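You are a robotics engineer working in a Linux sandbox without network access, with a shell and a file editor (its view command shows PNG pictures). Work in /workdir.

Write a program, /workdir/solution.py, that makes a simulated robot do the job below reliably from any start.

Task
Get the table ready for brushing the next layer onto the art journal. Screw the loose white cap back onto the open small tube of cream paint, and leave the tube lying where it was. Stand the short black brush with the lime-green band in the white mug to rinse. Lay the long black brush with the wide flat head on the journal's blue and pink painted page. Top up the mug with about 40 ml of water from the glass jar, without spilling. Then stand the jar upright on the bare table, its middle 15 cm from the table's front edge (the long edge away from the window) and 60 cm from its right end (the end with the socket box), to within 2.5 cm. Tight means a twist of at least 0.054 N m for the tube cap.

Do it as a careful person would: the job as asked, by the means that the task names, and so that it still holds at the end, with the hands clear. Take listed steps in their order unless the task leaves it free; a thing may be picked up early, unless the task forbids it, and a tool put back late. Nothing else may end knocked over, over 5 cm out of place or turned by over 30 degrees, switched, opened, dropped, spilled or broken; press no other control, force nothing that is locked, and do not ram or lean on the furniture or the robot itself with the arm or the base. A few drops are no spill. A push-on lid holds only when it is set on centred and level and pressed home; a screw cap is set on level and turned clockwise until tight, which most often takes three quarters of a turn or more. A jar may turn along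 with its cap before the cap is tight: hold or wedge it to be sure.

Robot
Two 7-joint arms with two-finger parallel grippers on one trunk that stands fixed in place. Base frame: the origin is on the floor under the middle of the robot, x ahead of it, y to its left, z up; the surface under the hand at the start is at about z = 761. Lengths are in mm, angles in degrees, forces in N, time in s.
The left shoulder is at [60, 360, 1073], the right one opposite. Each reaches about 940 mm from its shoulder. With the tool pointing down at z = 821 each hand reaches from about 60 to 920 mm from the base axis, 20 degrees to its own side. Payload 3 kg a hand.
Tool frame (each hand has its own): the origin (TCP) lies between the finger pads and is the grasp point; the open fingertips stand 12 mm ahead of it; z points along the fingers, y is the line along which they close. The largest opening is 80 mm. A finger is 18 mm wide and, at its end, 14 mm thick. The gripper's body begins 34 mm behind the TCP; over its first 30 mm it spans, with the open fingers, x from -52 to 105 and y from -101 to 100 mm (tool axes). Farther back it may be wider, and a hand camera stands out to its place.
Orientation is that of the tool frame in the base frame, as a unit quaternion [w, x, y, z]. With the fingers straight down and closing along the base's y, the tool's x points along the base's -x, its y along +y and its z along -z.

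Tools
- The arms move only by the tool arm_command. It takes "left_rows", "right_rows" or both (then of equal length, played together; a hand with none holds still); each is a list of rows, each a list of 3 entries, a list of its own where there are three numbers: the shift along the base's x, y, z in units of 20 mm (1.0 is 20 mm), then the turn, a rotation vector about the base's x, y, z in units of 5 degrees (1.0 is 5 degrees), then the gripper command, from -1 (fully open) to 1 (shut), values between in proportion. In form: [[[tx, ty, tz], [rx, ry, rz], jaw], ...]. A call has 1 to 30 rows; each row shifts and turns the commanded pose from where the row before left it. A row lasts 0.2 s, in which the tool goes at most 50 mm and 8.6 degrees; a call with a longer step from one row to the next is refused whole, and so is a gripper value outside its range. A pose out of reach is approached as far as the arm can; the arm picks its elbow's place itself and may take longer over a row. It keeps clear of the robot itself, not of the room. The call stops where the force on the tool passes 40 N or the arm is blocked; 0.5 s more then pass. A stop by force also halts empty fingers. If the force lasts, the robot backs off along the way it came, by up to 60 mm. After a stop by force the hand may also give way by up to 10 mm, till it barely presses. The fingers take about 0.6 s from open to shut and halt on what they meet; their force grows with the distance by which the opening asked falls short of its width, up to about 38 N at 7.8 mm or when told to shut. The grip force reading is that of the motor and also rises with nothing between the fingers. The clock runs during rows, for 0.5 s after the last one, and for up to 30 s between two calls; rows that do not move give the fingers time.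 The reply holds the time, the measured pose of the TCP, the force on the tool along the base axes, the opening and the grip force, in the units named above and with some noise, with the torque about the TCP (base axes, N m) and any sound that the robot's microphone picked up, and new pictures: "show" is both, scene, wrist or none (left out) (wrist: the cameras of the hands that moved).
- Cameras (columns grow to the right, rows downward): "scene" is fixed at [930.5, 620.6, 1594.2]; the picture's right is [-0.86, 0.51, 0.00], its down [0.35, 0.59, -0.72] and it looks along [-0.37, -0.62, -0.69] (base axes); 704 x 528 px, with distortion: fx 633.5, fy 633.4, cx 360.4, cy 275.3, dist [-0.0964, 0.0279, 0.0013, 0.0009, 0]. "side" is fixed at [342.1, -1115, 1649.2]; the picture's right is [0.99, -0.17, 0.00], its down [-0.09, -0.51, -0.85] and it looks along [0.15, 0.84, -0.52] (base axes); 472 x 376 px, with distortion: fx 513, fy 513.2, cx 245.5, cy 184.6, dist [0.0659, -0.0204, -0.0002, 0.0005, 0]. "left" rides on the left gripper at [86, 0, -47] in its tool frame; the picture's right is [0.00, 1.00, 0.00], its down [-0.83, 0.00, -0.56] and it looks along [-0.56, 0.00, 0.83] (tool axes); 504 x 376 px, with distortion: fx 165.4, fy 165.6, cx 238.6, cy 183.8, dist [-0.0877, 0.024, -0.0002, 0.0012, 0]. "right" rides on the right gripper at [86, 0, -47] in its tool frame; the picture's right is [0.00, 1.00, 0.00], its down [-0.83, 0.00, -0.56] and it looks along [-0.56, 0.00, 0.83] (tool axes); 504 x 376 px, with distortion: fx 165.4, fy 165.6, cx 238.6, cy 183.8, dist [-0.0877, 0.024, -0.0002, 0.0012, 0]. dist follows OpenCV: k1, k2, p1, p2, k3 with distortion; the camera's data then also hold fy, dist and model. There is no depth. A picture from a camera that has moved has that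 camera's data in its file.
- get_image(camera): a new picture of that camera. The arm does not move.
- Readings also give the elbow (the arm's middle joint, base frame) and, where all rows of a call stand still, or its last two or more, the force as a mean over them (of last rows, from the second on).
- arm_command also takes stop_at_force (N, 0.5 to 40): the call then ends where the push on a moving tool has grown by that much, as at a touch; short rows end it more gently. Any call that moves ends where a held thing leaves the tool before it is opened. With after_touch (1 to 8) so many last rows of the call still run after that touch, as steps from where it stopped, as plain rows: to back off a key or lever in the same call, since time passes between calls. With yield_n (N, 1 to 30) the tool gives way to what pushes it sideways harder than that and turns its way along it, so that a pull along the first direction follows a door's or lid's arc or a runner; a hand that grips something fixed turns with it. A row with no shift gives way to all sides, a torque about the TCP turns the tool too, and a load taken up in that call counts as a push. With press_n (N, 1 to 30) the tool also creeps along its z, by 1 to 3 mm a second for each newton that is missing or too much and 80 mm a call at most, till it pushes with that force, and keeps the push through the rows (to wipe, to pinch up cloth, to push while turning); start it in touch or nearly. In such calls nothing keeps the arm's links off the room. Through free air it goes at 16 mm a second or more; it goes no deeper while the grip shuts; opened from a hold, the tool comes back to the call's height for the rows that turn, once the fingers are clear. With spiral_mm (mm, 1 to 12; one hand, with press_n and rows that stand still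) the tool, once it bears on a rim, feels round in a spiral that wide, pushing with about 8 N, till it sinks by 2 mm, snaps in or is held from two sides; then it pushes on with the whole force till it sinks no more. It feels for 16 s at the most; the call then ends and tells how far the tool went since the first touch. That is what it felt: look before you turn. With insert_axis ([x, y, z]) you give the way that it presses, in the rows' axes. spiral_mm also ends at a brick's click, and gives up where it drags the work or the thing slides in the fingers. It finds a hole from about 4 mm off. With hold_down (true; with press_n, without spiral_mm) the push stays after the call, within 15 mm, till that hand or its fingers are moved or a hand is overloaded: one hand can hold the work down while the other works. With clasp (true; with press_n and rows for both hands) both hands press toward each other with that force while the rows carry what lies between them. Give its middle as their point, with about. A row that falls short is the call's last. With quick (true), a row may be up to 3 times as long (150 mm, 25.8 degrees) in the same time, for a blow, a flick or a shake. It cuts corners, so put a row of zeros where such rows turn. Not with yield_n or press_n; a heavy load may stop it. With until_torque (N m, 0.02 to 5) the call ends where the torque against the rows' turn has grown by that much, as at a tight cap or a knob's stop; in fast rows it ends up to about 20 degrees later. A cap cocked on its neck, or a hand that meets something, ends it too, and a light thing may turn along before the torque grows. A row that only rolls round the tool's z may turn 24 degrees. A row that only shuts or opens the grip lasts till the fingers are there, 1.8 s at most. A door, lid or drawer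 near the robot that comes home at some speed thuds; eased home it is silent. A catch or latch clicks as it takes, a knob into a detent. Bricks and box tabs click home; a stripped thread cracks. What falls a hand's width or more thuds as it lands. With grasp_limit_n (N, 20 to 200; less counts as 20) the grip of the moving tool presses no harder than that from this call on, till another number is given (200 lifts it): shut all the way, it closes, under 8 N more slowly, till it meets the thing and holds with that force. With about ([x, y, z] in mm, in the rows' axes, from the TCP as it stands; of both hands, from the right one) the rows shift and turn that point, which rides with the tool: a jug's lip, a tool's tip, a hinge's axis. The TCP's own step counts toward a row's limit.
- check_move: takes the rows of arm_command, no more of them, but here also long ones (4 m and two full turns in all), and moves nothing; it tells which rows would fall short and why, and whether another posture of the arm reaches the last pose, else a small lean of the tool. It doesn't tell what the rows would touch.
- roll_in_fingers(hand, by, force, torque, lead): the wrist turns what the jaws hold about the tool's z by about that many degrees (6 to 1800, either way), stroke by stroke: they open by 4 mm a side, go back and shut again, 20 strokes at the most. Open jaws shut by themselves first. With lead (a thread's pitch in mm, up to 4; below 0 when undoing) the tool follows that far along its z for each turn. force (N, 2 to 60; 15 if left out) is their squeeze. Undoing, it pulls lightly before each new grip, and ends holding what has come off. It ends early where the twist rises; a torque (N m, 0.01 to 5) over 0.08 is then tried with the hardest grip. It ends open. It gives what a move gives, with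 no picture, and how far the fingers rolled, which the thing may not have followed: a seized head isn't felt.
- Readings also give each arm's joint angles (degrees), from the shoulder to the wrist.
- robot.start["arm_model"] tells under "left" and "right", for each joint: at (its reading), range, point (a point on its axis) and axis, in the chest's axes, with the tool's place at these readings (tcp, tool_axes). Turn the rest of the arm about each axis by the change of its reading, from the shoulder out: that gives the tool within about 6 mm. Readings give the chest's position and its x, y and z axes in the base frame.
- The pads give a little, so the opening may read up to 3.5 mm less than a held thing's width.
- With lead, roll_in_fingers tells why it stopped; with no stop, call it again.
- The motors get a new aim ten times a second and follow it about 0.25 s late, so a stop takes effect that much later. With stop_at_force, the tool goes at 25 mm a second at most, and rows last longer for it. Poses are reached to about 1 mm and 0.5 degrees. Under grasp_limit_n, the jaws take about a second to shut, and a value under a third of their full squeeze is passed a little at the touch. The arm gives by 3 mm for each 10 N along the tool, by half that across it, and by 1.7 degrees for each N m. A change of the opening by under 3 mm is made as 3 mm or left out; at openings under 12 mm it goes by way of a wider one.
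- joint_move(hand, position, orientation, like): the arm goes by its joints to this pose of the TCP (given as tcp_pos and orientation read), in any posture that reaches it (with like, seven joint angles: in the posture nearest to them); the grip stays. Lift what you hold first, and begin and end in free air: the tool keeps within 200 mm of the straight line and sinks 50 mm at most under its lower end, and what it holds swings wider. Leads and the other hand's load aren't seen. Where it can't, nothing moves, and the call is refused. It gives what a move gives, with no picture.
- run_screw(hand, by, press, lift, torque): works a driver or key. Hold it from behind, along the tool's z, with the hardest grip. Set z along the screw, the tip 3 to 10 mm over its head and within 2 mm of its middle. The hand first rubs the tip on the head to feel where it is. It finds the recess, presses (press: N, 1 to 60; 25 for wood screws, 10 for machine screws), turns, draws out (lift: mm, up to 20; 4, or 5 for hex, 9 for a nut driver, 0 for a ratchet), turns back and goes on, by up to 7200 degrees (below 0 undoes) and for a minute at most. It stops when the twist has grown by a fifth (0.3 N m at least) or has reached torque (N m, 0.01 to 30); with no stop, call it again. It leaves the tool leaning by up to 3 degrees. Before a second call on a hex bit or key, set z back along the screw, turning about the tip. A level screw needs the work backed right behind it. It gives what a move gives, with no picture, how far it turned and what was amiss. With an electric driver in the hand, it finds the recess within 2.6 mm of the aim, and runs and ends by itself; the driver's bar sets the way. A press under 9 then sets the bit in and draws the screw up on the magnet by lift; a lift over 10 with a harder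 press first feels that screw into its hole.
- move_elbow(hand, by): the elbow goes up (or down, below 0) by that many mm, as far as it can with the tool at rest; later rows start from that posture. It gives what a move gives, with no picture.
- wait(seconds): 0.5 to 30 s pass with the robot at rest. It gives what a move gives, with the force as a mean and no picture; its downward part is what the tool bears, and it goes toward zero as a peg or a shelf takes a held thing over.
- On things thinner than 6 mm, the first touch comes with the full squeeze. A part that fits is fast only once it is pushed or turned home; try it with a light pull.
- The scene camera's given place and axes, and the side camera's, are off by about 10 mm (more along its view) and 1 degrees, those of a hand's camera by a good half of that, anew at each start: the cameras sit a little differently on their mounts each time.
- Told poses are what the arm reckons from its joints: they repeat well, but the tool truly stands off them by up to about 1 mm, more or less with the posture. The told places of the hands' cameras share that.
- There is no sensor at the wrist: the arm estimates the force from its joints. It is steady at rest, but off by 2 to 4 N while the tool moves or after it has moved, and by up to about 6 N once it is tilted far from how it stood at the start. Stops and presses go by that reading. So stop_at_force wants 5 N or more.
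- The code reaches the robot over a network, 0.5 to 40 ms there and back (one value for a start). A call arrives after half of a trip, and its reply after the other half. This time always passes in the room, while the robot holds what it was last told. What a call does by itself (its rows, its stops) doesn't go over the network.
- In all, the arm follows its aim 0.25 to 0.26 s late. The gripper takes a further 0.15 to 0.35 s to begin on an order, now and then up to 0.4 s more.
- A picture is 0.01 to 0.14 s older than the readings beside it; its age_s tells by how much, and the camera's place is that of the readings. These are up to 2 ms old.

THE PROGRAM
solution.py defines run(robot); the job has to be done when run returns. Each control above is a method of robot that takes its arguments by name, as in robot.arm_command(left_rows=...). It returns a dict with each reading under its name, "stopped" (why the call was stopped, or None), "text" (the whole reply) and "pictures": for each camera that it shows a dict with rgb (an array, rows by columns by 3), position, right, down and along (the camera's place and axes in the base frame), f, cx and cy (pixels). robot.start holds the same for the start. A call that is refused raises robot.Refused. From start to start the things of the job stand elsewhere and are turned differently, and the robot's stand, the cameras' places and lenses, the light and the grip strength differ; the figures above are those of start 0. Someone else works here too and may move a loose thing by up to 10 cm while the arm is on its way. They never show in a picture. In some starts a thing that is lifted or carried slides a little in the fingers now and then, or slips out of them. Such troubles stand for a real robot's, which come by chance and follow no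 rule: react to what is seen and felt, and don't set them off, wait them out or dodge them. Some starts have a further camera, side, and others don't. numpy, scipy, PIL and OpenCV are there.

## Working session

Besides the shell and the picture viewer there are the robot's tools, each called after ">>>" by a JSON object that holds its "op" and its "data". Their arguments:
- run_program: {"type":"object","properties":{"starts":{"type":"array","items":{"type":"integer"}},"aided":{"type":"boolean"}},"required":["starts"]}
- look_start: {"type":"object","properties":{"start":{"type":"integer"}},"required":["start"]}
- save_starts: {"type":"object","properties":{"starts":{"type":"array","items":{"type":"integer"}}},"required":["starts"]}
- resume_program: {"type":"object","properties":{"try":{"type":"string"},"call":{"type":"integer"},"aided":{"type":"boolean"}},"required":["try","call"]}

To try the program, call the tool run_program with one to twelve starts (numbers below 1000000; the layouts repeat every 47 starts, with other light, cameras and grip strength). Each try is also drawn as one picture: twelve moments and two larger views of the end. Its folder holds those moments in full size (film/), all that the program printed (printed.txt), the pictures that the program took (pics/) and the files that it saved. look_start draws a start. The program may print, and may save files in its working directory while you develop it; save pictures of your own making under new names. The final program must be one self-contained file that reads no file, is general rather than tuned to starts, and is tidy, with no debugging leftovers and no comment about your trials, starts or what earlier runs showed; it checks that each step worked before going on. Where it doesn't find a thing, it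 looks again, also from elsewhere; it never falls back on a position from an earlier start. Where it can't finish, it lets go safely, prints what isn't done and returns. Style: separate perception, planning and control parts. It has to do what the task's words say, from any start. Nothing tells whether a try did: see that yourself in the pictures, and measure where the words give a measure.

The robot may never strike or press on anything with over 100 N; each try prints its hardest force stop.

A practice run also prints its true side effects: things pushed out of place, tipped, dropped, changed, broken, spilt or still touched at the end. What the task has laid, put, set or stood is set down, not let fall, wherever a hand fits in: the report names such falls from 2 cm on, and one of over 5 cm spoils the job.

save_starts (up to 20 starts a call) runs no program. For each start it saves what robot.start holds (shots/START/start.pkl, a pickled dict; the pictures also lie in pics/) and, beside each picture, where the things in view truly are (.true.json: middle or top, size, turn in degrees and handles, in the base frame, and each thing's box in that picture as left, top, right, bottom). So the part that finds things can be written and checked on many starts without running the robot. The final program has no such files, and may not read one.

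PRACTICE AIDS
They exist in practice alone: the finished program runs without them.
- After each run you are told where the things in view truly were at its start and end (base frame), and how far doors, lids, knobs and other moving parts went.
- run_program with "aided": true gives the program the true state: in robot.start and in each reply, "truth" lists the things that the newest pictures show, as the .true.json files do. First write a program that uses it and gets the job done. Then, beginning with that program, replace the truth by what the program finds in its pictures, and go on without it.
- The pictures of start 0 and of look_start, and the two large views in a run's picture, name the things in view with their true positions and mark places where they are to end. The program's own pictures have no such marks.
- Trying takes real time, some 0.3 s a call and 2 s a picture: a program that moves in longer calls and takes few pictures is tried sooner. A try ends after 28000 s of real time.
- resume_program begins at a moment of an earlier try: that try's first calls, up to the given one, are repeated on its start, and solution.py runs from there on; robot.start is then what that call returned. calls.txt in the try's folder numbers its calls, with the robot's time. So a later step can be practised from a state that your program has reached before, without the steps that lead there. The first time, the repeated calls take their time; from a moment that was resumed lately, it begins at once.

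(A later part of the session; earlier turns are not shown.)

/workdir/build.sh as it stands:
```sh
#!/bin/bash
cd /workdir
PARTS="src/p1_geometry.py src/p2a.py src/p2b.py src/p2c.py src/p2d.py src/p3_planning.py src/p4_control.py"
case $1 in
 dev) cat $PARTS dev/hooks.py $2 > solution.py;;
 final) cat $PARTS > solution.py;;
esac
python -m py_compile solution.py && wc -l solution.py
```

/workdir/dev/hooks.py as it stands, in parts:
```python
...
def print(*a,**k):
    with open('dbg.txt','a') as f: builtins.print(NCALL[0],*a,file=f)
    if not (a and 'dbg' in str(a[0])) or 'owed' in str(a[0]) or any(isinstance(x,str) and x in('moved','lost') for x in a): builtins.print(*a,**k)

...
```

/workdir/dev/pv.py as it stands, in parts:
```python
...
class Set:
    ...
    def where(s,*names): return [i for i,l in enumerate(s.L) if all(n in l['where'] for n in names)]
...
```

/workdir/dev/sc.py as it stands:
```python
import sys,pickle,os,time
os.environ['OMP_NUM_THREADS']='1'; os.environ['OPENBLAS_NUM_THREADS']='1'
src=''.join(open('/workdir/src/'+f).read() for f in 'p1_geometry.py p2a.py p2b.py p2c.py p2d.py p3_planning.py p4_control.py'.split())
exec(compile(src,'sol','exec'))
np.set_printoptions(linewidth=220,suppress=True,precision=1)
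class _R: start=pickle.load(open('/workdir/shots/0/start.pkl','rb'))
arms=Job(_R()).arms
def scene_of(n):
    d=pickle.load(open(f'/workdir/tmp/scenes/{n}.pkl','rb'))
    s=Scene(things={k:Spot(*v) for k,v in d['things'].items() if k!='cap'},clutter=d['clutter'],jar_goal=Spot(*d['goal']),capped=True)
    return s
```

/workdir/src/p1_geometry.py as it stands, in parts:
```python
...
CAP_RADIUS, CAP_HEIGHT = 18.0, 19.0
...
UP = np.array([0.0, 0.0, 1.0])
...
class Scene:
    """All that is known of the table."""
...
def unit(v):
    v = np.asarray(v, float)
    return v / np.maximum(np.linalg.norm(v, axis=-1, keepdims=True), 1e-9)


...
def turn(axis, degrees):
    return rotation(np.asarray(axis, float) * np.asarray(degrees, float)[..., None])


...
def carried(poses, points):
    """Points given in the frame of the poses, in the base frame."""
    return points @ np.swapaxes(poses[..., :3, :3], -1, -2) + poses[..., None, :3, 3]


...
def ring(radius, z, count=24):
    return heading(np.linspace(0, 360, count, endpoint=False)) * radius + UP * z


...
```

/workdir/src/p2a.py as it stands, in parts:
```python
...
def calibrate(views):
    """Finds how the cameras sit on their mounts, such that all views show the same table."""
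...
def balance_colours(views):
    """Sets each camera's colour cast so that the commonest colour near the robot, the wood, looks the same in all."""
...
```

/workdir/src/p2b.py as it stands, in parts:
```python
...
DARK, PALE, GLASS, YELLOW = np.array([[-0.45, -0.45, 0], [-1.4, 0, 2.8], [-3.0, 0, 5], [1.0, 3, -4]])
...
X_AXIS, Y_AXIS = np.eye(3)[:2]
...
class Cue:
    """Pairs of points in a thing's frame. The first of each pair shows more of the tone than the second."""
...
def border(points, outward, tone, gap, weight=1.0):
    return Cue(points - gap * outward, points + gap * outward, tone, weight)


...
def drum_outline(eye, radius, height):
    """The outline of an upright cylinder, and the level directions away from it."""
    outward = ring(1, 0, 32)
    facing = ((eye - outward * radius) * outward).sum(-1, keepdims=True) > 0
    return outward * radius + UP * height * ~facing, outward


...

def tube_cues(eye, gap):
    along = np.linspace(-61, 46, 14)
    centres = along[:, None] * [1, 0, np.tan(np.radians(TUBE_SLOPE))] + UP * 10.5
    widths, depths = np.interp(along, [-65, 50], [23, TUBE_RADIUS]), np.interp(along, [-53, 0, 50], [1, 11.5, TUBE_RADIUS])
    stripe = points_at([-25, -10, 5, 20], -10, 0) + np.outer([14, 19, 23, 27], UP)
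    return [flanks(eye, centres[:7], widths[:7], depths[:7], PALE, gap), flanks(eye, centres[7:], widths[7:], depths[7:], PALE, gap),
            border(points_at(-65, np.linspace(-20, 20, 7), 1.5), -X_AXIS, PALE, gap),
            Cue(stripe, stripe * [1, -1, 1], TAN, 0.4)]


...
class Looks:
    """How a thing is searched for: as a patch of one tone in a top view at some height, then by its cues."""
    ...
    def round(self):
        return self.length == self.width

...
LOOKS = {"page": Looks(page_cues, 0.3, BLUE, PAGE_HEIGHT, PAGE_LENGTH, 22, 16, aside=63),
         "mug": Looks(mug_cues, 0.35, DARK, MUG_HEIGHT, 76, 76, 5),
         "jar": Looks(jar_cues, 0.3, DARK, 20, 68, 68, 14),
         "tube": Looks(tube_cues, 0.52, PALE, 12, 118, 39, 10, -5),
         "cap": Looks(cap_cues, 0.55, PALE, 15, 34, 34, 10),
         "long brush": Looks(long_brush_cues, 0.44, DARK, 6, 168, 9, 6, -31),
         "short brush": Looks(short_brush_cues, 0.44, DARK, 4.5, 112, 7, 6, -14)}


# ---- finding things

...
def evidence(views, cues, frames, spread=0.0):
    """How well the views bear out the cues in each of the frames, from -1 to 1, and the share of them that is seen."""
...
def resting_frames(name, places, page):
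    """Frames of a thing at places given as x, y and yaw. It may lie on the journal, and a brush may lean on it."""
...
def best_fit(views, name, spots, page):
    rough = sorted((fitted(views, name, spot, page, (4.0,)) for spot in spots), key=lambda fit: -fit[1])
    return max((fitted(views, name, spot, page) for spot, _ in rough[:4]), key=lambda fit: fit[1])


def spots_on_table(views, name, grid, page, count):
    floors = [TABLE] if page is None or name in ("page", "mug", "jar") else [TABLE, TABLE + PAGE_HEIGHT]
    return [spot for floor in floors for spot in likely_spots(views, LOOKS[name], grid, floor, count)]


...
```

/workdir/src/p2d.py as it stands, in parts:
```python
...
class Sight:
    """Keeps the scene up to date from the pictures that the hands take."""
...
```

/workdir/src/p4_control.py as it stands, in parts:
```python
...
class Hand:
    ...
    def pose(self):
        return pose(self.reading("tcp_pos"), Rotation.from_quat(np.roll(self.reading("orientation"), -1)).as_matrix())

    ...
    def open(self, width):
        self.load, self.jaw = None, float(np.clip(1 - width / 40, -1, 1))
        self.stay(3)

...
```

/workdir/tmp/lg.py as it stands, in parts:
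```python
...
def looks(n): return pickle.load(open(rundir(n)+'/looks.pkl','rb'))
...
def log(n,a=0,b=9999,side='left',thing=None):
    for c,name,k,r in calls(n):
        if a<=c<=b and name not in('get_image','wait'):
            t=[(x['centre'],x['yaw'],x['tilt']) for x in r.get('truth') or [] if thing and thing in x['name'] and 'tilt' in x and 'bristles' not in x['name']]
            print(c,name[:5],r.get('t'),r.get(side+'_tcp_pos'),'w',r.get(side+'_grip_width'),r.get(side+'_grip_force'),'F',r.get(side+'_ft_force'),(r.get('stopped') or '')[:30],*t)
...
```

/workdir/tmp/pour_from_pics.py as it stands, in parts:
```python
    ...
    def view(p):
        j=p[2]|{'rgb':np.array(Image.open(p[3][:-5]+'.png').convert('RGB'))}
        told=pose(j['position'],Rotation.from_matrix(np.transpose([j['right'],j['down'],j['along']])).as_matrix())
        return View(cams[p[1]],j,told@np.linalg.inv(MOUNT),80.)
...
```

>>> {"op": "resume_program", "data": {"try": "047_start36", "call": 226, "aided": true}}

```text
start 36: the program ran to its end; ended at 645 s after 80 calls; force stops 0; side effects: lime brush is still touched; picture: runs/052_start36/film.png
truly, at the start (base frame, mm): small cream paint tube middle [430.0, 130.0, 772.0], turned -90.0 degrees; lime-banded brush middle [883.0, 6.0, 766.0], turned 160.0 degrees; rinsing mug middle [911.0, -185.0, 810.0], turned -145.0 degrees; wide flat brush middle [597.0, -191.0, 767.0], turned 0.0 degrees; art journal middle [667.0, 72.0, 766.0], turned -89.0 degrees; water jar middle [631.0, -270.0, 825.0], turned -57.0 degrees; table front top [345.0, 50.0, 760.0], turned -90.0 degrees; heat tool switch middle [736.0, -421.0, 816.0], slid to 0.0 (shut 0.0, open 12.0); large pink paint tube middle [682.0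, 237.0, 774.0], turned -82.0 degrees; clip lever middle [670.0, 151.0, 777.0], turned to -1.5 degrees (shut -31.0, open 30.0); tube cap middle [743.0, 208.0, 779.0], turned 100.0 degrees; large peach paint tube middle [686.0, 290.0, 774.0], turned -90.0 degrees; bulldog clip middle [669.0, 160.0, 769.0], turned -89.0 degrees; nozzle cap middle [774.0, 251.0, 783.0], turned -82.0 degrees; wide flat brush bristles middle [712.0, -192.0, 766.0], turned to 0.1 degrees (shut -45.0, open 45.0); nozzle cap middle [780.0, 290.0, 783.0], turned -90.0 degrees
truly, at the end (base frame, mm): small cream paint tube middle [431.0, 129.0, 772.0], turned -90.0 degrees; lime-banded brush middle [648.0, -764.0, 1069.0], turned -73.0 degrees; rinsing mug middle [911.0, -185.0, 810.0], turned -145.0 degrees; wide flat brush middle [597.0, -191.0, 767.0], turned 0.0 degrees; art journal middle [667.0, 72.0, 766.0], turned -89.0 degrees; water jar middle [631.0, -270.0, 825.0], turned -57.0 degrees; table front top [345.0, 50.0, 760.0], turned -90.0 degrees; lime-banded brush bristles middle [673.0, -846.0, 1054.0], turned to 0.1 degrees (shut -45.0, open 45.0); heat tool cord middle [654.0, -616.0, 768.0]; heat tool plug middle [830.0, -725.0, 808.0], turned -90.0 degrees; heat tool switch middle [736.0, -421.0, 816.0], slid to 0.0 (shut 0.0, open 12.0); white canvas board middle [562.0, 580.0, 761.0], turned -87.0 degrees; heat tool middle [742.0, -420.0, 786.0], turned 2.0 degrees
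truly, parts that move: heat tool switch slides from 0 (shut) to 12 (open) mm: 0 at the start, 0 to 0 on the way, 0 at the end; clip lever turns from -31 (shut) to 30 (open) degrees: -1.5 at the start, -1.5 to -1.5 on the way, -1.5 at the end; wide flat brush bristles turns from -45 (shut) to 45 (open) degrees: 0.1 at the start, 0.1 to 0.1 on the way, 0.1 at the end; lime-banded brush bristles turns from -45 (shut) to 45 (open) degrees: 0.1 at the start, 0.1 to 0.1 on the way, 0.1 at the end; cream paint dab slides from 0 (shut) to 1 (open) mm: -0 at the start, -0 to -0 on the way, -0 at the end; peach paint dab slides from 0 (shut) to 1 (open) mm: -0 at the start, -0 to -0 on the way, -0 at the end; pink paint dab slides from 0 (shut) to 1 (open) mm: -0 at the start, -0 to -0 on the way, -0 at the end; red paint dab slides from 0 (shut) to 1 (open) mm: -0 at the start, -0 to -0 on the way, -0 at the end
[ 46.  41. -59.  75.  42.  85.  72.] ['ok', 'ok', 'ok', 'ok'] [ 44.  40. -56.  74.  40.  84.  72.] 4.7
[ 11.  11.  17. 112.  10.  22. -38.] ['ok', 'ok', 'ok', 'ok'] [ 10.  11.  18. 112.   9.  22. -38.] 4.7
[   5.   18.    3.   96.   -4.   51. -170.] ['ok', 'ok', 'ok', 'ok'] [   4.   18.    4.   96.   -4.   51. -170.] 4.7
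[-69.  39. 120. 132. -34.  73.  54.] ['ok', 'ok', 'ok', 'ok'] [-68.  39. 120. 132. -35.  73.  54.] 4.7
[-30. -40.   0. 150.   0.  71. -10.] ['ok', 'ok', 'ok', 'ok'] [-31. -40.   1. 150.   0.  71. -11.] 4.7
[ 137.   47. -131.  141.   33.   84.  -13.] ['ok', 'ok', 'ok', 'ok'] [ 138.   47. -131.  141.   33.   84.  -13.] 4.7
[-74.  42. 123. 135. -36.  74.  39.] ['ok', 'ok', 'ok', 'ok'] [-73.  42. 122. 135. -36.  74.  40.] 4.7
[-30. -40.   0. 150.   0.  71. -10.] ['ok', 'ok', 'ok', 'ok'] [-31. -40.   1. 150.   1.  71. -11.] 4.7
[   7.   18.    1.   96.   -3.   51. -170.] ['ok', 'ok', 'ok', 'ok'] [   5.   18.    3.   96.   -4.   51. -170.] 4.7
[-12.  34.  82. 102. -35.  75.  63.] ['ok', 'ok', 'ok', 'ok'] [-11.  30.  79. 102. -31.  74.  61.] 4.7
[   7.   18.    1.   96.   -4.   51. -170.] ['ok', 'ok', 'ok', 'ok'] [   5.   18.    3.   95.   -4.   52. -170.] 4.7
[-42.  32. 103. 119. -33.  72.  59.] ['ok', 'ok', 'ok', 'ok'] [-43.  31. 103. 119. -32.  71.  58.] 4.7
[  43.   28.  -38.   85.   15.   66. -158.] ['ok', 'ok', 'ok', 'ok'] [  40.   27.  -34.   85.   12.   66. -157.] 4.7
[   7.   28.   40.   86.  -21.   66. -158.] ['ok', 'ok', 'ok', 'ok'] [   7.   28.   40.   86.  -21.   66. -158.] 4.7
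[ -38.   44.   63.   75.  -38.   84. -187.] ['ok', 'ok', 'ok', 'ok'] [ -38.   45.   66.   75.  -40.   85. -186.] 4.7
[  30.   28.    0.   77.    0.   75. -178.] ['ok', 'ok', 'ok', 'ok'] [  29.   28.    2.   77.   -1.   75. -178.] 4.7
[-31. -40.   1. 150.   0.  71. -11.] ['ok', 'ok', 'ok', 'ok'] [-31. -40.   1. 150.   0.  71. -11.] 4.7
[ 137.   47. -131.  141.   33.   84.  -13.] ['ok', 'ok', 'ok', 'ok'] [ 137.   47. -131.  141.   33.   84.  -13.] 4.3
[-143.   28.  126.  133.  -25.   62.    3.] ['ok', 'ok', 'ok', 'ok'] [-139.   31.  123.  132.  -28.   64.    6.] 4.3
[-12.  21. -22.  89.   8.  72.  37.] ['ok', 'ok', 'ok', 'ok'] [-12.  21. -23.  89.   8.  72.  37.] 4.3
```

```bash
cd /workdir; sed -n 114,126p runs/047_start35/calls.txt | tr '\n' ';'; python - <<'E'
import sys; sys.path.insert(0,'/workdir/tmp')
from lg import *
log('48_35',112,124,'right'); log('48_35',116,122,'left')
E
awk '$1>=105 && $1<=130' runs/048_start35/dbg.txt | cut -c1-150
cat > dev/x_probe.py <<'E'

def run(robot):
    s=robot.start
    print({k:v for k,v in s.items() if any(w in k for w in('stop','tcp','force','torque','width'))})
E
./build.sh dev dev/x_probe.py
```

```text
114 251.7 s get_image;115 253.3 s arm_command;116 254.3 s wait;117 254.3 s get_image;118 255.4 s arm_command;119 259.1 s arm_command;120 260.2 s arm_command;121 261.9 s arm_command;122 263.0 s wait;123 263.0 s get_image;124 264.7 s arm_command;125 267.9 s arm_command;126 272.0 s joint_move;112 arm_c 248.1 [474.6, -95.1, 905.6] w 22.4 0.1 F [1.8, 0.0, 0.6] 
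115 arm_c 250.6 [476.2, -95.0, 815.5] w 22.4 0.1 F [1.5, 0.1, -0.2] 
118 arm_c 252.8 [473.2, -96.0, 791.1] w 22.4 0.2 F [-0.5, -0.6, 0.3] 
119 arm_c 256.5 [474.7, -96.0, 774.3] w 22.4 0.0 F [-0.2, -0.7, 0.9] stopped in row 16 (right hand)
120 arm_c 259.1 [474.6, -95.9, 774.4] w 4.9 22.9 F [0.4, -0.5, 0.7] 
123 arm_c 261.9 [474.4, -96.1, 813.9] w 4.9 22.4 F [0.4, -0.1, -1.2] 
124 arm_c 264.9 [475.2, -95.7, 1091.2] w 4.9 22.8 F [1.2, -0.3, -2.6] 
118 arm_c 252.8 [350.0, 530.2, 1110.6] w 65.9 0.1 F [0.4, -0.1, 1.8] 
119 arm_c 256.5 [350.0, 530.2, 1110.5] w 65.9 0.0 F [0.9, 0.1, 1.8] stopped in row 16 (right hand)
120 arm_c 259.1 [350.1, 530.2, 1110.5] w 65.9 0.1 F [0.7, 0.1, 1.6] 
105   dbg relocate best_fit mug [926.4 -82.1  96. ] 0.14
105   dbg follow relocate mug lost Spot(x=933.0999999999999, y=-79.3, yaw=96.0)
117   dbg pinch_brush brush_grip short brush [152.  12. 180.   0.   0.] [-0.  0.  0.]
119   dbg reach_beside_brush feel right 2.9
120   dbg pinch_brush shut right 4.9 22.9
2394 solution.py
```

>>> {"op": "resume_program", "data": {"try": "047_start35", "call": 120, "aided": false}}

```text
start 35: the program ran to its end; ended at 260 s after 0 calls; force stops 1, the hardest at 40 N; side effects: none; picture: runs/053_start35/film.png
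truly, at the start (base frame, mm): small cream paint tube middle [430.0, 80.0, 772.0], turned -90.0 degrees; lime-banded brush middle [534.0, -90.0, 766.0], turned 4.0 degrees; rinsing mug middle [931.0, -61.0, 810.0], turned 7.0 degrees; wide flat brush middle [652.0, -308.0, 767.0], turned -2.0 degrees; art journal middle [667.0, 22.0, 766.0], turned -89.0 degrees; water jar middle [859.0, -312.0, 825.0], turned 22.0 degrees; table front top [345.0, 0.0, 760.0], turned -90.0 degrees; pink grid ruler middle [524.0, 129.0, 762.0], turned -91.0 degrees; clip lever middle [670.0, 101.0, 777.0], turned to -1.5 degrees (shut -31.0, open 30.0); cream paint dab middle [589.0, -162.0, 765.0], slid to -0.0 (shut 0.0, open 1.0); peach paint dab middle [615.0, -168.0, 765.0], slid to -0.0 (shut 0.0, open 1.0); bulldog clip middle [669.0, 110.0, 769.0], turned -89.0 degrees; large pink paint tube middle [682.0, 187.0, 774.0], turned -82.0 degrees; pink paint dab middle [636.0, -171.0, 765.0], slid to -0.0 (shut 0.0, open 1.0)
truly, at the end (base frame, mm): small cream paint tube middle [431.0, 77.0, 772.0], turned -90.0 degrees; lime-banded brush middle [534.0, -90.0, 766.0], turned 4.0 degrees; rinsing mug middle [931.0, -61.0, 810.0], turned 7.0 degrees; wide flat brush middle [652.0, -308.0, 767.0], turned -2.0 degrees; art journal middle [667.0, 22.0, 766.0], turned -89.0 degrees; water jar middle [859.0, -312.0, 825.0], turned 22.0 degrees; table front top [345.0, 0.0, 760.0], turned -90.0 degrees; cream paint dab middle [589.0, -162.0, 765.0], slid to -0.0 (shut 0.0, open 1.0); lime-banded brush bristles middle [620.0, -85.0, 765.0], turned to 0.1 degrees (shut -45.0, open 45.0); peach paint dab middle [615.0, -168.0, 765.0], slid to -0.0 (shut 0.0, open 1.0); tube cap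 middle [498.0, 77.0, 781.0], turned -30.0 degrees; pink paint dab middle [636.0, -171.0, 765.0], slid to -0.0 (shut 0.0, open 1.0); paint palette middle [659.0, -156.0, 762.0], turned -92.0 degrees; red paint dab middle [663.0, -171.0, 765.0], slid to -0.0 (shut 0.0, open 1.0); painted page middle [667.0, 23.0, 771.0], turned to -0.0 degrees (shut 0.0, open 180.0); pink grid ruler middle [524.0, 129.0, 762.0], turned -91.0 degrees
truly, parts that move: clip lever turns from -31 (shut) to 30 (open) degrees: -1.5 at the start, -1.5 to -1.5 on the way, -1.5 at the end; cream paint dab slides from 0 (shut) to 1 (open) mm: -0 at the start, -0 to -0 on the way, -0 at the end; peach paint dab slides from 0 (shut) to 1 (open) mm: -0 at the start, -0 to -0 on the way, -0 at the end; pink paint dab slides from 0 (shut) to 1 (open) mm: -0 at the start, -0 to -0 on the way, -0 at the end; painted page turns from 0 (shut) to 180 (open) degrees: -0 at the start, -0 to -0 on the way, -0 at the end; lime-banded brush bristles turns from -45 (shut) to 45 (open) degrees: 0.1 at the start, 0.1 to 0.1 on the way, 0.1 at the end; wooden bristle brush bristles turns from -45 (shut) to 45 (open) degrees: 0 at the start, 0 to 0 on the way, 0 at the end; red paint dab slides from 0 (shut) to 1 (open) mm: -0 at the start, -0 to -0 on the way, -0 at the end
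{'stopped': 'stopped in row 1 (right hand): the force on the tool passed its limit at 40 N (the readings are from after the stop); the commanded pose is now the measured one', 'left_tcp_pos': [349.6, 530.1, 1110.7], 'left_ft_force': [1.5, -1.0, 1.3], 'left_mean force': [1.45, -0.63, 1.99], 'left_wrist_torque': [0.33, 0.21, 0.16], 'left_grip_width': 65.9, 'left_grip_force': 0.0, 'right_tcp_pos': [474.8, -95.9, 774.2], 'right_ft_force': [1.8, -0.8, -1.2], 'right_mean force': [0.95, -1.43, 6.2], 'right_wrist_torque': [0.23, 0.2, -0.04], 'right_grip_width': 13.5, 'right_grip_force': 0.1, 'stops so far': '1, the hardest at 40 N', 'stopped in row 1 (right hand)': 'the force on the tool passed its limit at 40 N (the readings are from after the stop); the commanded pose is now the measured one'}
```

```bash
cd /workdir; sed -n 77,150p src/p1_geometry.py; sed -n 1,42p src/p2b.py; sed -n 112,127p src/p2b.py; sed -n 184,264p src/p2b.py
```

```text
def unit(v):
    v = np.asarray(v, float)
    return v / np.maximum(np.linalg.norm(v, axis=-1, keepdims=True), 1e-9)


def wrap(degrees):
    return (degrees + 180.0) % 360.0 - 180.0


def heading(yaw):
    a = np.radians(yaw)
    return np.stack([np.cos(a), np.sin(a), np.zeros_like(a)], -1)


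def yaw_of(v):
    return np.degrees(np.arctan2(v[..., 1], v[..., 0]))


def rotation(vector):
    """Rotation matrices from rotation vectors in degrees."""
    vector = np.asarray(vector, float)
    return Rotation.from_rotvec(np.radians(vector).reshape(-1, 3)).as_matrix().reshape(vector.shape + (3,))


def rotation_vector(matrix):
    return np.degrees(Rotation.from_matrix(matrix.reshape(-1, 3, 3)).as_rotvec()).reshape(matrix.shape[:-1])


def turn(axis, degrees):
    return rotation(np.asarray(axis, float) * np.asarray(degrees, float)[..., None])


def tool_axes(yaw=0.0, pitch=0.0, roll=0.0):
    """Fingers down, then leant towards the yaw by the pitch. At roll 0 the camera trails."""
    return turn(UP, yaw) @ turn([0, -1, 0], pitch) @ TOOL_DOWN @ turn(UP, roll)


def pose(position, axes):
    position = np.asarray(position, float)
    result = np.zeros(np.broadcast_shapes(position.shape[:-1], axes.shape[:-2]) + (4, 4))
    result[..., :3, :3], result[..., :3, 3], result[..., 3, 3] = axes, position, 1.0
    return result


def shifted(poses, offset):
    return pose(poses[..., :3, 3] + offset, poses[..., :3, :3])


def carried(poses, points):
    """Points given in the frame of the poses, in the base frame."""
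    return points @ np.swapaxes(poses[..., :3, :3], -1, -2) + poses[..., None, :3, 3]


def difference(a, b):
    """The shift and the rotation vector that lead from pose a to pose b."""
    return b[..., :3, 3] - a[..., :3, 3], rotation_vector(b[..., :3, :3] @ np.swapaxes(a[..., :3, :3], -1, -2))


def between(a, b, share):
    shift, spin = difference(a, b)
    return pose(a[..., :3, 3] + shift * share, rotation(spin * share) @ a[..., :3, :3])


def frame_of(spot):
    return pose(spot.point(0.0), turn(UP, spot.yaw))


def displacement(name, planned, found):
    """The move that takes a thing from its planned to its found spot; the turn of a round thing does not matter."""
    if name in ("cap", "mug", "jar"):
        found = replace(found, yaw=planned.yaw)
    return frame_of(found) @ np.linalg.inv(frame_of(planned))




# ---- how the things look. A tone weighs the three colours so that the expected contrast comes to about 1.

DARK, PALE, GLASS, YELLOW = np.array([[-0.45, -0.45, 0], [-1.4, 0, 2.8], [-3.0, 0, 5], [1.0, 3, -4]])
GREEN, LIME, PINK, BLUE, VIOLET, TAN = np.array([[-6.0, 6, 0], [-0.5, 2, -1.5], [2.0, -4, 2], [-2.5, 0, 2.5], [0, -4, 4.0], [-3.0, 8, -5]])
X_AXIS, Y_AXIS = np.eye(3)[:2]


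@dataclass
class Cue:
    """Pairs of points in a thing's frame. The first of each pair shows more of the tone than the second."""
    more: np.ndarray
    less: np.ndarray
    tone: np.ndarray
    weight: float = 1.0


def points_at(x, y, z):
    return np.stack(combinations(*map(np.atleast_1d, (x, y, z))), -1).astype(float)


def border(points, outward, tone, gap, weight=1.0):
    return Cue(points - gap * outward, points + gap * outward, tone, weight)


def flanks(eye, centres, widths, depths, tone, gap, weight=1.0):
    """Both outlines of a rod as the eye sees them; its half width lies along y."""
    outward = unit(np.cross(centres[-1] - centres[0], centres - eye))
    reach = np.sqrt(widths ** 2 * outward[..., 1] ** 2 + depths ** 2 * (1 - outward[..., 1] ** 2))[..., None]
    more, less = (np.concatenate([centres + outward * offset, centres - outward * offset], -2)
                  for offset in ((reach - gap).clip(0), reach + gap))
    return Cue(more, less, tone, weight)


def drum_outline(eye, radius, height):
    """The outline of an upright cylinder, and the level directions away from it."""
    outward = ring(1, 0, 32)
    facing = ((eye - outward * radius) * outward).sum(-1, keepdims=True) > 0
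    return outward * radius + UP * height * ~facing, outward


    return [border(sides, np.sign(sides * Y_AXIS), GLASS * 0.6, gap), border(ends, np.sign(ends * X_AXIS), GLASS * 0.6, gap),
            Cue(points_at(along, [-64, 64], top), points_at(along, [-6, 6], top), BLUE)]


@dataclass
class Looks:
    """How a thing is searched for: as a patch of one tone in a top view at some height, then by its cues."""
    cues: object
    least_score: float
    tone: np.ndarray
    height: float
    length: float
    width: float
    surround: float
    ahead: float = 0.0
    aside: float = 0.0
def top_view(views, grid, z, tone):
    """The tone that most views show on a level plane, each view taken against its own surroundings."""
    points = grid.points(z)
    layers = np.array([np.where(view.sharpness(points) > 0.14, view.colours(points) @ tone, np.nan) for view in views], np.float32)
    coarse = [blurred(layer[::6, ::6], 10 / grid.step) for layer in layers]
    layers -= [cv2.resize(np.nan_to_num(layer, nan=np.nan_to_num(layer).sum() / max(np.isfinite(layer).sum(), 1)), grid.shape[::-1])
               for layer in coarse]
    return median_of(layers)


def median_of(layers):
    """The median along the first axis, leaving out what is not a number."""
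    ordered, count = np.sort(layers, 0), np.isfinite(layers).sum(0)[None]
    return sum(np.take_along_axis(ordered, index.clip(0), 0)[0] for index in ((count - 1) // 2, count // 2)) / 2


def likely_spots(views, looks, grid, floor, count):
    """The places and turns at which the thing's patch stands out most in the top view."""
    image = np.nan_to_num(top_view(views, grid, floor + looks.height, looks.tone)).clip(-1.2, 1.2)
    reach = int((np.hypot(looks.length / 2, looks.width / 2 + looks.aside) + looks.surround) / grid.step) + 1
    offsets = np.moveaxis(np.mgrid[-reach:reach + 1, -reach:reach + 1], 0, -1) * grid.step
    yaws, responses = [0.0] if looks.round else np.arange(0, 180, min(8, 35 * looks.width / looks.length + 1.5)), []
    for yaw in yaws:
        inner, outer = ((0.5 - (looks.outside(offsets, yaw) - margin) / grid.step).clip(0, 1) for margin in (0, looks.surround))
        kernel = inner / inner.sum() - (outer - inner) / (outer - inner).sum()
        responses.append(cv2.filter2D(image, -1, kernel, borderType=cv2.BORDER_CONSTANT))
    best, turns, places, spots = np.max(responses, 0), np.argmax(responses, 0), grid.points(0)[..., :2], []
    for _ in range(count):
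        cell = np.unravel_index(best.argmax(), best.shape)
        yaw = yaws[turns[cell]]
        spots += [Spot(*(places[cell] - looks.ahead * heading(way)[:2]), wrap(way)) for way in [yaw, yaw + 180][:2 - looks.round]]
        offsets = places - places[cell]
        best[(looks.outside(offsets, yaw) < 5) | (np.linalg.norm(offsets, axis=-1) < 15)] = -np.inf
    return spots


def resting_frames(name, places, page):
    """Frames of a thing at places given as x, y and yaw. It may lie on the journal, and a brush may lean on it."""
    frames = pose(places * [1, 1, 0] + UP * TABLE, turn(UP, places[:, 2]))
    if page is None or name in ("page", "mug", "jar"):
        return frames
    along = np.linspace(-0.5, 0.5, 21) * BRUSH_LENGTH.get(name, 0.0)
    over = on_page(page, carried(frames.mean(0), np.outer(along, X_AXIS)), -2)
    if over[10] or not over.any():
        return shifted(frames, UP * PAGE_HEIGHT * over[10])
    edge = along[over][np.abs(along[over]).argmin()]
    slope = PAGE_HEIGHT / (edge + np.sign(edge) * along[-1])
    return frames @ pose(UP * abs(slope) * along[-1], turn(-Y_AXIS, np.degrees(slope)))


def fitted(views, name, spot, page, steps=(3.0, 1.5, 0.7, 0.3)):
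    """The spot near the given one that the views bear out best, and how well they do."""
    looks = LOOKS[name]

    def score(places, spread):
        return evidence(views, looks.cues, resting_frames(name, places, page), spread)[0]

    best = climb(score, [spot.x, spot.y, spot.yaw], [1, 1, 0 if looks.round else np.degrees(2 / looks.length)], steps)
    return Spot(*map(float, best)), float(score(best[None], 0.0)[0])


def best_fit(views, name, spots, page):
    rough = sorted((fitted(views, name, spot, page, (4.0,)) for spot in spots), key=lambda fit: -fit[1])
    return max((fitted(views, name, spot, page) for spot, _ in rough[:4]), key=lambda fit: fit[1])


def spots_on_table(views, name, grid, page, count):
    floors = [TABLE] if page is None or name in ("page", "mug", "jar") else [TABLE, TABLE + PAGE_HEIGHT]
    return [spot for floor in floors for spot in likely_spots(views, LOOKS[name], grid, floor, count)]


def spots_nearby(views, name, spot, page):
    """Where a thing may have been moved to: the best places for it as it lay, and those that a top view suggests."""
    places = Grid.around(spot, MOVED_REACH, 6.0).points(spot.yaw).reshape(-1, 3)
    scores = evidence(views, LOOKS[name].cues, resting_frames(name, places, None), 4.0)[0]
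    grid = Grid.around(spot, MOVED_REACH + LOOKS[name].length / 2, 1.5)
    return [Spot(*places[i]) for i in np.argsort(-scores)[:4]] + spots_on_table(views, name, grid, page, 4)


def share_seen(views, name, spot, page):
    return evidence(views, LOOKS[name].cues, resting_frames(name, np.array([[spot.x, spot.y, spot.yaw]]), page))[1][0]
```

```bash
cd /workdir; sed -n 114,249p src/p3_planning.py; grep -n "def displacement" -A8 src/*.py; grep -n "def find_clutter" -A32 src/p2*.py
```

```text
    CLUTTER_DOUBT = 8.0

    def __init__(self, scene, without=()):
        self.xy = self.GRID.points(0)[..., :2]
        self.height = np.zeros(self.GRID.shape, np.float32)
        for name, spot in scene.things.items():
            if name not in without:
                self.add_thing(name, spot)
        if scene.standing_brush is not None and "short brush" not in without:
            foot, top = scene.standing_brush - UP * TABLE
            self.add_rod((foot + top) / 2 + UP * 6, top + UP * 6, 8)
        clutter = 0 * self.height if scene.clutter is None else scene.clutter[CLUTTER_GRID.cells(self.xy)]
        certain = np.maximum(self.height, clutter - self.CLUTTER_DOUBT)
        self.height = np.maximum(self.height, clutter)
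        self.grown = [self.grow(certain, 0, 0)] + [self.grow(self.height, *margin) for margin in self.MARGINS]

    def add_thing(self, name, spot):
        if name == "page":
            self.lift(on_page(spot, self.xy, -3), PAGE_HEIGHT)
        elif name == "mug":
            self.add_rod(spot.point(MUG_HEIGHT), spot.point(MUG_HEIGHT), MUG_RADIUS)
            self.add_rod(spot.point(MUG_HEIGHT - 8), spot.point(MUG_HEIGHT - 14, MUG_HANDLE - 8), 9)
        elif name == "jar":
            self.add_rod(spot.point(JAR_HEIGHT), spot.point(JAR_HEIGHT), JAR_RADIUS)
        elif name == "cap":
            self.add_rod(spot.point(CAP_HEIGHT), spot.point(CAP_HEIGHT), CAP_RADIUS)
        elif name == "tube":
            self.add_rod(spot.point(15, 20 - TUBE_LENGTH / 2), spot.point(38, TUBE_LENGTH / 2 - 15), 22)
        else:
            half, radius = BRUSH_LENGTH[name] / 2, BRUSH_RADIUS[name]
            self.add_rod(spot.point(2 * radius + 1, -half), spot.point(2 * radius + 1, half), radius + 1)

    def add_rod(self, a, b, radius):
        span, offset = (b - a)[:2], self.xy - a[:2]
        share = (offset @ span / max(span @ span, 1e-9)).clip(0, 1)
        self.lift(np.linalg.norm(offset - share[..., None] * span, axis=-1) <= radius, a[2] + share * (b[2] - a[2]))

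    def lift(self, where, height):
        self.height = np.maximum(self.height, np.where(where, height, 0)).astype(np.float32)

    def grow(self, height, sideways, upwards):
        size = 2 * int(sideways / self.GRID.step) + 1
        grown = cv2.dilate(height, cv2.getStructuringElement(cv2.MORPH_ELLIPSE, (size, size)))
        return np.where(grown > 0, grown + upwards + TABLE, -np.inf)

    def risk(self, points, costs, floor):
        """For each set of points, the cost of the narrowest margin that it enters."""
        cells, z = self.GRID.cells(points), points[..., 2]
        risk = np.where((z < TABLE + floor).any(-1), np.inf, 0.0)
        for grown, cost in zip(self.grown, costs):
            risk = np.maximum(risk, np.where((z < grown[cells]).any(-1), cost, 0.0))
        return risk

    def hand_risk(self, poses, opening):
        return (self.risk(carried(poses, HAND_BODY), (np.inf, 8, 3, 0.8), 9)
                + self.risk(carried(poses, finger_points(opening)), (np.inf, 1.5, 0.5, 0), 0))

    def load_risk(self, poses, load):
        return self.risk(carried(poses, load), (np.inf, 1, 0.3, 0), -3)

    def arm_risk(self, joints):
        elbow, wrist, flange = joints[:, 3], joints[:, 4], joints[:, 6]
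        balls = np.stack([flange, wrist] + [wrist + (elbow - wrist) * share for share in (0.2, 0.4, 0.7, 1.0)], 1)
        return self.risk((balls[:, :, None] + ARM_BALL).reshape(len(joints), -1, 3), (np.inf, np.inf, np.inf, 2), 10)

    def is_free(self, points):
        return np.isinf(self.grown[-1][self.GRID.cells(points)]).all(-1)


@dataclass
class Options:
    """Many routes of one shape for one arm: named tool poses in order, and what each route costs."""
    arm: Arm
    poses: dict
    cost: np.ndarray
    opening: float
    tightest: str
    load: np.ndarray = None
    loaded: tuple = ()
    notes: dict = field(default_factory=dict)
    twists: tuple = (0.0,)
    drifts: tuple = ()

    def subset(self, chosen):
        return replace(self, poses=entries(self.poses, chosen), cost=self.cost[chosen], notes=entries(self.notes, chosen),
                       load=None if self.load is None else self.load[chosen])

    def risk(self, relief, poses, names):
        risk = relief.hand_risk(poses, self.opening)
        return risk + relief.load_risk(poses, self.load) if set(names) <= set(self.loaded) else risk

    def screened(self, relief):
        """The routes whose named poses are near enough and clear, cheapest first."""
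        options = self.subset(np.all([self.arm.reaches(p) for p in self.poses.values()], 0) & np.isfinite(self.cost))
        risk = np.zeros(len(options.cost))
        for name in sorted(self.poses, key=lambda name: name != self.tightest):
            risk = np.maximum(risk, options.risk(relief, options.poses[name], [name]))
            options, risk = options.subset(np.isfinite(risk)), risk[np.isfinite(risk)]
        return options.subset(np.argsort(options.cost + risk, kind="stable"))

    def traced(self, relief, q, names):
        """Follows the named poses from the postures q; gives the postures at each and the worst cost on the way."""
        postures, worst = {names[0]: q}, np.zeros(len(q))
        for a, b in zip(names, names[1:]):
            shift, spin = difference(self.poses[a], self.poses[b])
            steps = int(max(np.linalg.norm(shift, axis=1).max() / 30, np.linalg.norm(spin, axis=1).max() / 10)) + 1
            for share in np.arange(1, steps + 1) / steps:
                goals = between(self.poses[a], self.poses[b], share)
                q, error, joints = self.arm.approach(q, goals, 4)
                cost = self.arm.strain(q, joints) + relief.arm_risk(joints) + self.risk(relief, goals, [a, b])
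                worst = np.maximum(worst, np.where(error > 2, np.inf, cost))
            postures[b] = q
        return postures, worst

    def cost_if_drifting(self, relief, q):
        """The worst cost, up to a bound, should the elbow stand swung aside by the drifts from the postures q."""
        names, worst = list(self.poses), np.zeros(len(q))
        for drift in self.drifts:
            swung = self.arm.approach(q + np.radians(drift * ELBOW_SWING), self.poses[names[0]], 4)[0]
            worst = np.maximum(worst, self.traced(relief, swung, names)[1])
        return worst.clip(None, 5)


@dataclass
class Route:
    """One chosen route, with the arm's posture at each named pose."""
    side: str
    poses: dict
    postures: dict
    cost: float
    opening: float
    notes: dict


def entries(table, index):
    return {name: column[index] for name, column in table.items()}
src/p1_geometry.py:144:def displacement(name, planned, found):
src/p1_geometry.py-145-    """The move that takes a thing from its planned to its found spot; the turn of a round thing does not matter."""
src/p1_geometry.py-146-    if name in ("cap", "mug", "jar"):
src/p1_geometry.py-147-        found = replace(found, yaw=planned.yaw)
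src/p1_geometry.py-148-    return frame_of(found) @ np.linalg.inv(frame_of(planned))
src/p1_geometry.py-149-
src/p1_geometry.py-150-
src/p1_geometry.py-151-def on_page(page, points, margin=0.0):
src/p1_geometry.py-152-    local = (points[..., :2] - [page.x, page.y]) @ turn(UP, page.yaw)[:2, :2]
src/p2c.py:83:def find_clutter(views, scene):
src/p2c.py-84-    """The heights of whatever stands on the table besides the things of the job."""
src/p2c.py-85-    things, cells = scene.things, CLUTTER_GRID.points(0)[..., :2]
src/p2c.py-86-    heights = height_map(views, [things[name].point(TABLE) + np.vstack([ring(radius + 2, 0), ring(radius + 2, top)])
src/p2c.py-87-                                 for name, radius, top in (("mug", MUG_RADIUS, MUG_HEIGHT), ("jar", JAR_RADIUS, JAR_HEIGHT))])
src/p2c.py-88-    keep = (heights > 12) & (cells > [scene.jar_goal.x - JAR_FROM_FRONT + 40, scene.jar_goal.y - JAR_FROM_RIGHT]).all(-1)
src/p2c.py-89-    for name, spot in things.items():
src/p2c.py-90-        if name in BRUSH_LENGTH:
src/p2c.py-91-            keep &= (np.abs((cells - [spot.x, spot.y]) @ turn(UP, spot.yaw)[:2, :2]) > [BRUSH_LENGTH[name] / 2 + 14, 14]).any(-1)
src/p2c.py-92-        elif name != "page":
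src/p2c.py-93-            keep &= LOOKS[name].outside(cells - [spot.x, spot.y], spot.yaw) > 22
src/p2c.py-94-    labels, _ = ndimage.label(keep)
src/p2c.py-95-    keep &= (np.bincount(labels.ravel()) > 30)[labels]
src/p2c.py-96-    return cv2.dilate(np.where(keep, heights + 6, 0).astype(np.float32), np.ones((3, 3)))
```

```bash
cd /workdir; python - <<'E'
p='src/p2b.py'; s=open(p).read()
s=s.replace('''def tube_cues(eye, gap):''','''def bore_cues(_eye, _gap):
    """The dark hole of a cap that lies on its top."""
    return [Cue(ring(3, CAP_HEIGHT), ring(13, CAP_HEIGHT), 3 * DARK)]


def tipped_cap_cues(eye, gap):
    """The cap standing on its rim, with its axis along x."""
    middle, lying = UP * CAP_RADIUS, pose([-CAP_HEIGHT / 2, 0, CAP_RADIUS], turn(Y_AXIS, 90))
    mirror = np.where(eye * X_AXIS < 0, -1, 1)
    outline = carried(lying, drum_outline(carried(np.linalg.inv(lying), eye * mirror), CAP_RADIUS - 0.3, CAP_HEIGHT)[0]) * mirror
    sight = unit(middle - eye)
    return [border(outline, unit(np.cross(sight, np.cross(outline - middle, sight))), PALE, gap),
            Cue(ring(5, 2 * CAP_RADIUS - 2), ring(CAP_RADIUS + 14, CAP_RADIUS), PALE, 0.5)]


def tube_cues(eye, gap):''',1)
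s=s.replace('''         "long brush": Looks(''','''         "tipped cap": Looks(tipped_cap_cues, 0.55, PALE, 22, 20, 34, 10),
         "long brush": Looks(''',1)
open(p,'w').write(s)
E
cat > tmp/t72.py <<'E'
exec(open('/workdir/dev/sc.py').read())
sys.path.insert(0,'/workdir/tmp'); from lg import looks
def views_of(run,a,b):
    L=looks(run); sight=Sight(Scene())
    mk=lambda l:sight.view(l['side'],l['pic'],l['pose'],l['width'])
    first=[mk(l) for l in L[:11]]; calibrate(first); balance_colours(first)
    return [mk(l) for l in L if a<=l['call']<=b and l['where'][-1]=='look_around'] if a else first
def test(run,a=0,b=0):
    v=views_of(run,a,b); out=[run,a]
    page=best_fit(v,'page',spots_on_table(v,'page',Sight.WORK_AREA,None,8),None)[0]
    for name in('cap','tipped cap'):
        t=time.time(); spot,score=best_fit(v,name,spots_on_table(v,name,Sight.WORK_AREA,page,8),page)
        out+=[name,np.array([spot.x,spot.y,spot.yaw]),round(score,2),round(time.time()-t,1)]
        if name=='cap': out+=['bore',round(float(evidence(v,bore_cues,resting_frames('cap',np.array([[spot.x,spot.y,0]]),page))[0][0]),2)]
    print(*out,flush=True)
for a in sys.argv[1:]:
    p=a.split(':'); test(p[0],*map(int,p[1:]))
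E
(python tmp/t72.py 45_141 45_142 45_143 45_144 45_145 45_146 45_147 45_148 45_149 45_150 45_152 45_153 > tmp/a.txt 2>&1 &); python tmp/t72.py 48_37 48_37:160:198 48_37:282:320 48_37:282:362 48_37:369:407 48_35 48_36 46_200 46_196 46_199; sleep 10; cat tmp/a.txt
```

```text
48_37 0 cap [400.3  38.9   0. ] 0.71 0.8 bore -0.02 tipped cap [401.3  40.5  63.9] 0.62 1.8
48_37 160 cap [404.4  22.3   0. ] 0.71 0.9 bore 0.95 tipped cap [404.8  22.4 -88. ] 0.62 2.2
48_37 282 cap [685.2 340.7   0. ] 0.5 0.8 bore 0.14 tipped cap [407.9 -24.3  25.1] 0.81 1.9
48_37 282 cap [684.1 340.3   0. ] 0.55 1.2 bore 0.18 tipped cap [408.  -24.2  25.7] 0.8 3.1
48_37 369 cap [687.4 340.7   0. ] 0.49 0.8 bore 0.02 tipped cap [407.9 -23.9  26.3] 0.82 1.9
48_35 0 cap [401.1 -60.7   0. ] 0.79 0.7 bore 0.01 tipped cap [682.9 238.3 -52.5] 0.7 1.9
48_36 0 cap [400.3 -10.5   0. ] 0.79 0.8 bore 0.0 tipped cap [683.8 288.  108.6] 0.68 1.9
46_200 0 cap [400.3 -60.4   0. ] 0.79 0.7 bore -0.01 tipped cap [683.8 238.3 139. ] 0.72 1.9
46_196 0 cap [400.  -10.4   0. ] 0.75 0.8 bore 0.0 tipped cap [683.9 288.8 107.5] 0.68 2.1
46_199 0 cap [401.2 -59.2   0. ] 0.76 0.7 bore -0.0 tipped cap [685.5 239.3  69.7] 0.7 1.8
45_141 0 cap [400.4  38.3   0. ] 0.76 0.9 bore -0.0 tipped cap [402.   39.1  77.8] 0.67 1.9
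45_142 0 cap [448.9  -9.4   0. ] 0.73 1.0 bore -0.0 tipped cap [450.6  -9.9 104.8] 0.7 2.1
45_143 0 cap [401.5  -9.6   0. ] 0.75 0.8 bore 0.01 tipped cap [402.3  -9.9 107.6] 0.69 1.9
45_144 0 cap [401.2  38.8   0. ] 0.77 0.8 bore -0.01 tipped cap [402.   38.8 -94.2] 0.66 1.9
45_145 0 cap [401.1  40.3   0. ] 0.73 0.9 bore 0.0 tipped cap [401.2  40.   91.1] 0.67 2.0
45_146 0 cap [400.5  40.    0. ] 0.77 0.7 bore -0.0 tipped cap [ 401.3   39.9 -103.4] 0.67 1.9
45_147 0 cap [451.3 -60.3   0. ] 0.77 0.8 bore 0.01 tipped cap [734.1 238.5 124.6] 0.67 2.0
45_148 0 cap [449.6  39.3   0. ] 0.76 0.7 bore -0.0 tipped cap [734.  338.4 110.3] 0.63 1.9
45_149 0 cap [401.5 -10.7   0. ] 0.75 0.7 bore 0.01 tipped cap [684.  287.5 110.9] 0.71 2.0
45_150 0 cap [449.2 -10.2   0. ] 0.73 0.7 bore 0.0 tipped cap [733.1 286.8 105.2] 0.68 2.0
Traceback (most recent call last):
  File "/workdir/tmp/t72.py", line 17, in <module>
    p=a.split(':'); test(p[0],*map(int,p[1:]))
                    ~~~~^^^^^^^^^^^^^^^^^^^^^^
  File "/workdir/tmp/t72.py", line 9, in test
    v=views_of(run,a,b); out=[run,a]
  File "/workdir/tmp/t72.py", line 4, in views_of
    L=looks(run); sight=Sight(Scene())
  File "/workdir/tmp/lg.py", line 6, in looks
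    def looks(n): return pickle.load(open(rundir(n)+'/looks.pkl','rb'))
                                          ~~~~~~^^^
  File "/workdir/tmp/lg.py", line 5, in rundir
    n=str(n).split('_'); return glob.glob(f'/workdir/runs/{int(n[0]):03d}_'+(f'start{n[1]}' if len(n)>1 else '*'))[0]
                                ~~~~~~~~~~~~~~~~~~~~~~~~~~~~~~~~~~~~~~~~~~~~~~~~~~~~~~~~~~~~~~~~~~~~~~~~~~~~~~~~~~^^^
IndexError: list index out of range
```

```bash
cd /workdir; grep -h "take_in best_fit cap" runs/0[34]*/dbg.txt | awk '{print $NF}' | sort -n | uniq -c | tr '\n' ' '; python - <<'E'
p='src/p2b.py'; s=open(p).read()
s=s.replace('''         "tipped cap": Looks(tipped_cap_cues, 0.55, PALE, 22, 20, 34, 10),
''','')
s=s.replace('''         "short brush": Looks(short_brush_cues, 0.44, DARK, 4.5, 112, 7, 6, -14)}
''','''         "short brush": Looks(short_brush_cues, 0.44, DARK, 4.5, 112, 7, 6, -14)}
THINGS = tuple(LOOKS)
LOOKS["tipped cap"] = Looks(tipped_cap_cues, 0.55, PALE, 22, 20, 34, 10)
''')
s+='''

def is_upturned(views, cap, page):
    return evidence(views, bore_cues, resting_frames("cap", np.array([[cap.x, cap.y, 0.0]]), page))[0][0] > 0.5
'''
open(p,'w').write(s.replace('\n\n\n\n\ndef is_upturned','\n\n\ndef is_upturned').replace('\n\n\n\ndef is_upturned','\n\n\ndef is_upturned'))
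E
tail -12 src/p2b.py; head -5 src/p2c.py; grep -n "LOOKS\b" src/*.py
```

```text
      2 0.49       1 0.5       1 0.55       1 0.7       5 0.71       3 0.72       9 0.73       9 0.74      18 0.75      14 0.76       6 0.77       5 0.78       4 0.79       1 0.8       4 0.81       4 0.82       1 0.83     places = Grid.around(spot, MOVED_REACH, 6.0).points(spot.yaw).reshape(-1, 3)
    scores = evidence(views, LOOKS[name].cues, resting_frames(name, places, None), 4.0)[0]
    grid = Grid.around(spot, MOVED_REACH + LOOKS[name].length / 2, 1.5)
    return [Spot(*places[i]) for i in np.argsort(-scores)[:4]] + spots_on_table(views, name, grid, page, 4)


def share_seen(views, name, spot, page):
    return evidence(views, LOOKS[name].cues, resting_frames(name, np.array([[spot.x, spot.y, spot.yaw]]), page))[1][0]


def is_upturned(views, cap, page):
    return evidence(views, bore_cues, resting_frames("cap", np.array([[cap.x, cap.y, 0.0]]), page))[0][0] > 0.5


def likeness(colours, tint, tolerance):
    """From 1 for colours of this tint, however bright, down to 0 for others."""
    return np.exp(-((colours - colours[..., 1:2] - tint) ** 2).sum(-1) / tolerance ** 2)
src/p2b.py:154:LOOKS = {"page": Looks(page_cues, 0.3, BLUE, PAGE_HEIGHT, PAGE_LENGTH, 22, 16, aside=63),
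src/p2b.py:161:THINGS = tuple(LOOKS)
src/p2b.py:162:LOOKS["tipped cap"] = Looks(tipped_cap_cues, 0.55, PALE, 22, 20, 34, 10)
src/p2b.py:253:    looks = LOOKS[name]
src/p2b.py:269:    return [spot for floor in floors for spot in likely_spots(views, LOOKS[name], grid, floor, count)]
src/p2b.py:275:    scores = evidence(views, LOOKS[name].cues, resting_frames(name, places, None), 4.0)[0]
src/p2b.py:276:    grid = Grid.around(spot, MOVED_REACH + LOOKS[name].length / 2, 1.5)
src/p2b.py:281:    return evidence(views, LOOKS[name].cues, resting_frames(name, np.array([[spot.x, spot.y, spot.yaw]]), page))[1][0]
src/p2c.py:93:            keep &= LOOKS[name].outside(cells - [spot.x, spot.y], spot.yaw) > 22
src/p2d.py:105:        for name, looks in LOOKS.items():
src/p2d.py:129:        found = self.relocate(name, views[-1], LOOKS[name].least_score)
src/p2d.py:132:            if score > LOOKS[name].least_score:
src/p2d.py:151:        if LOOKS[name].round or name == "page":
```

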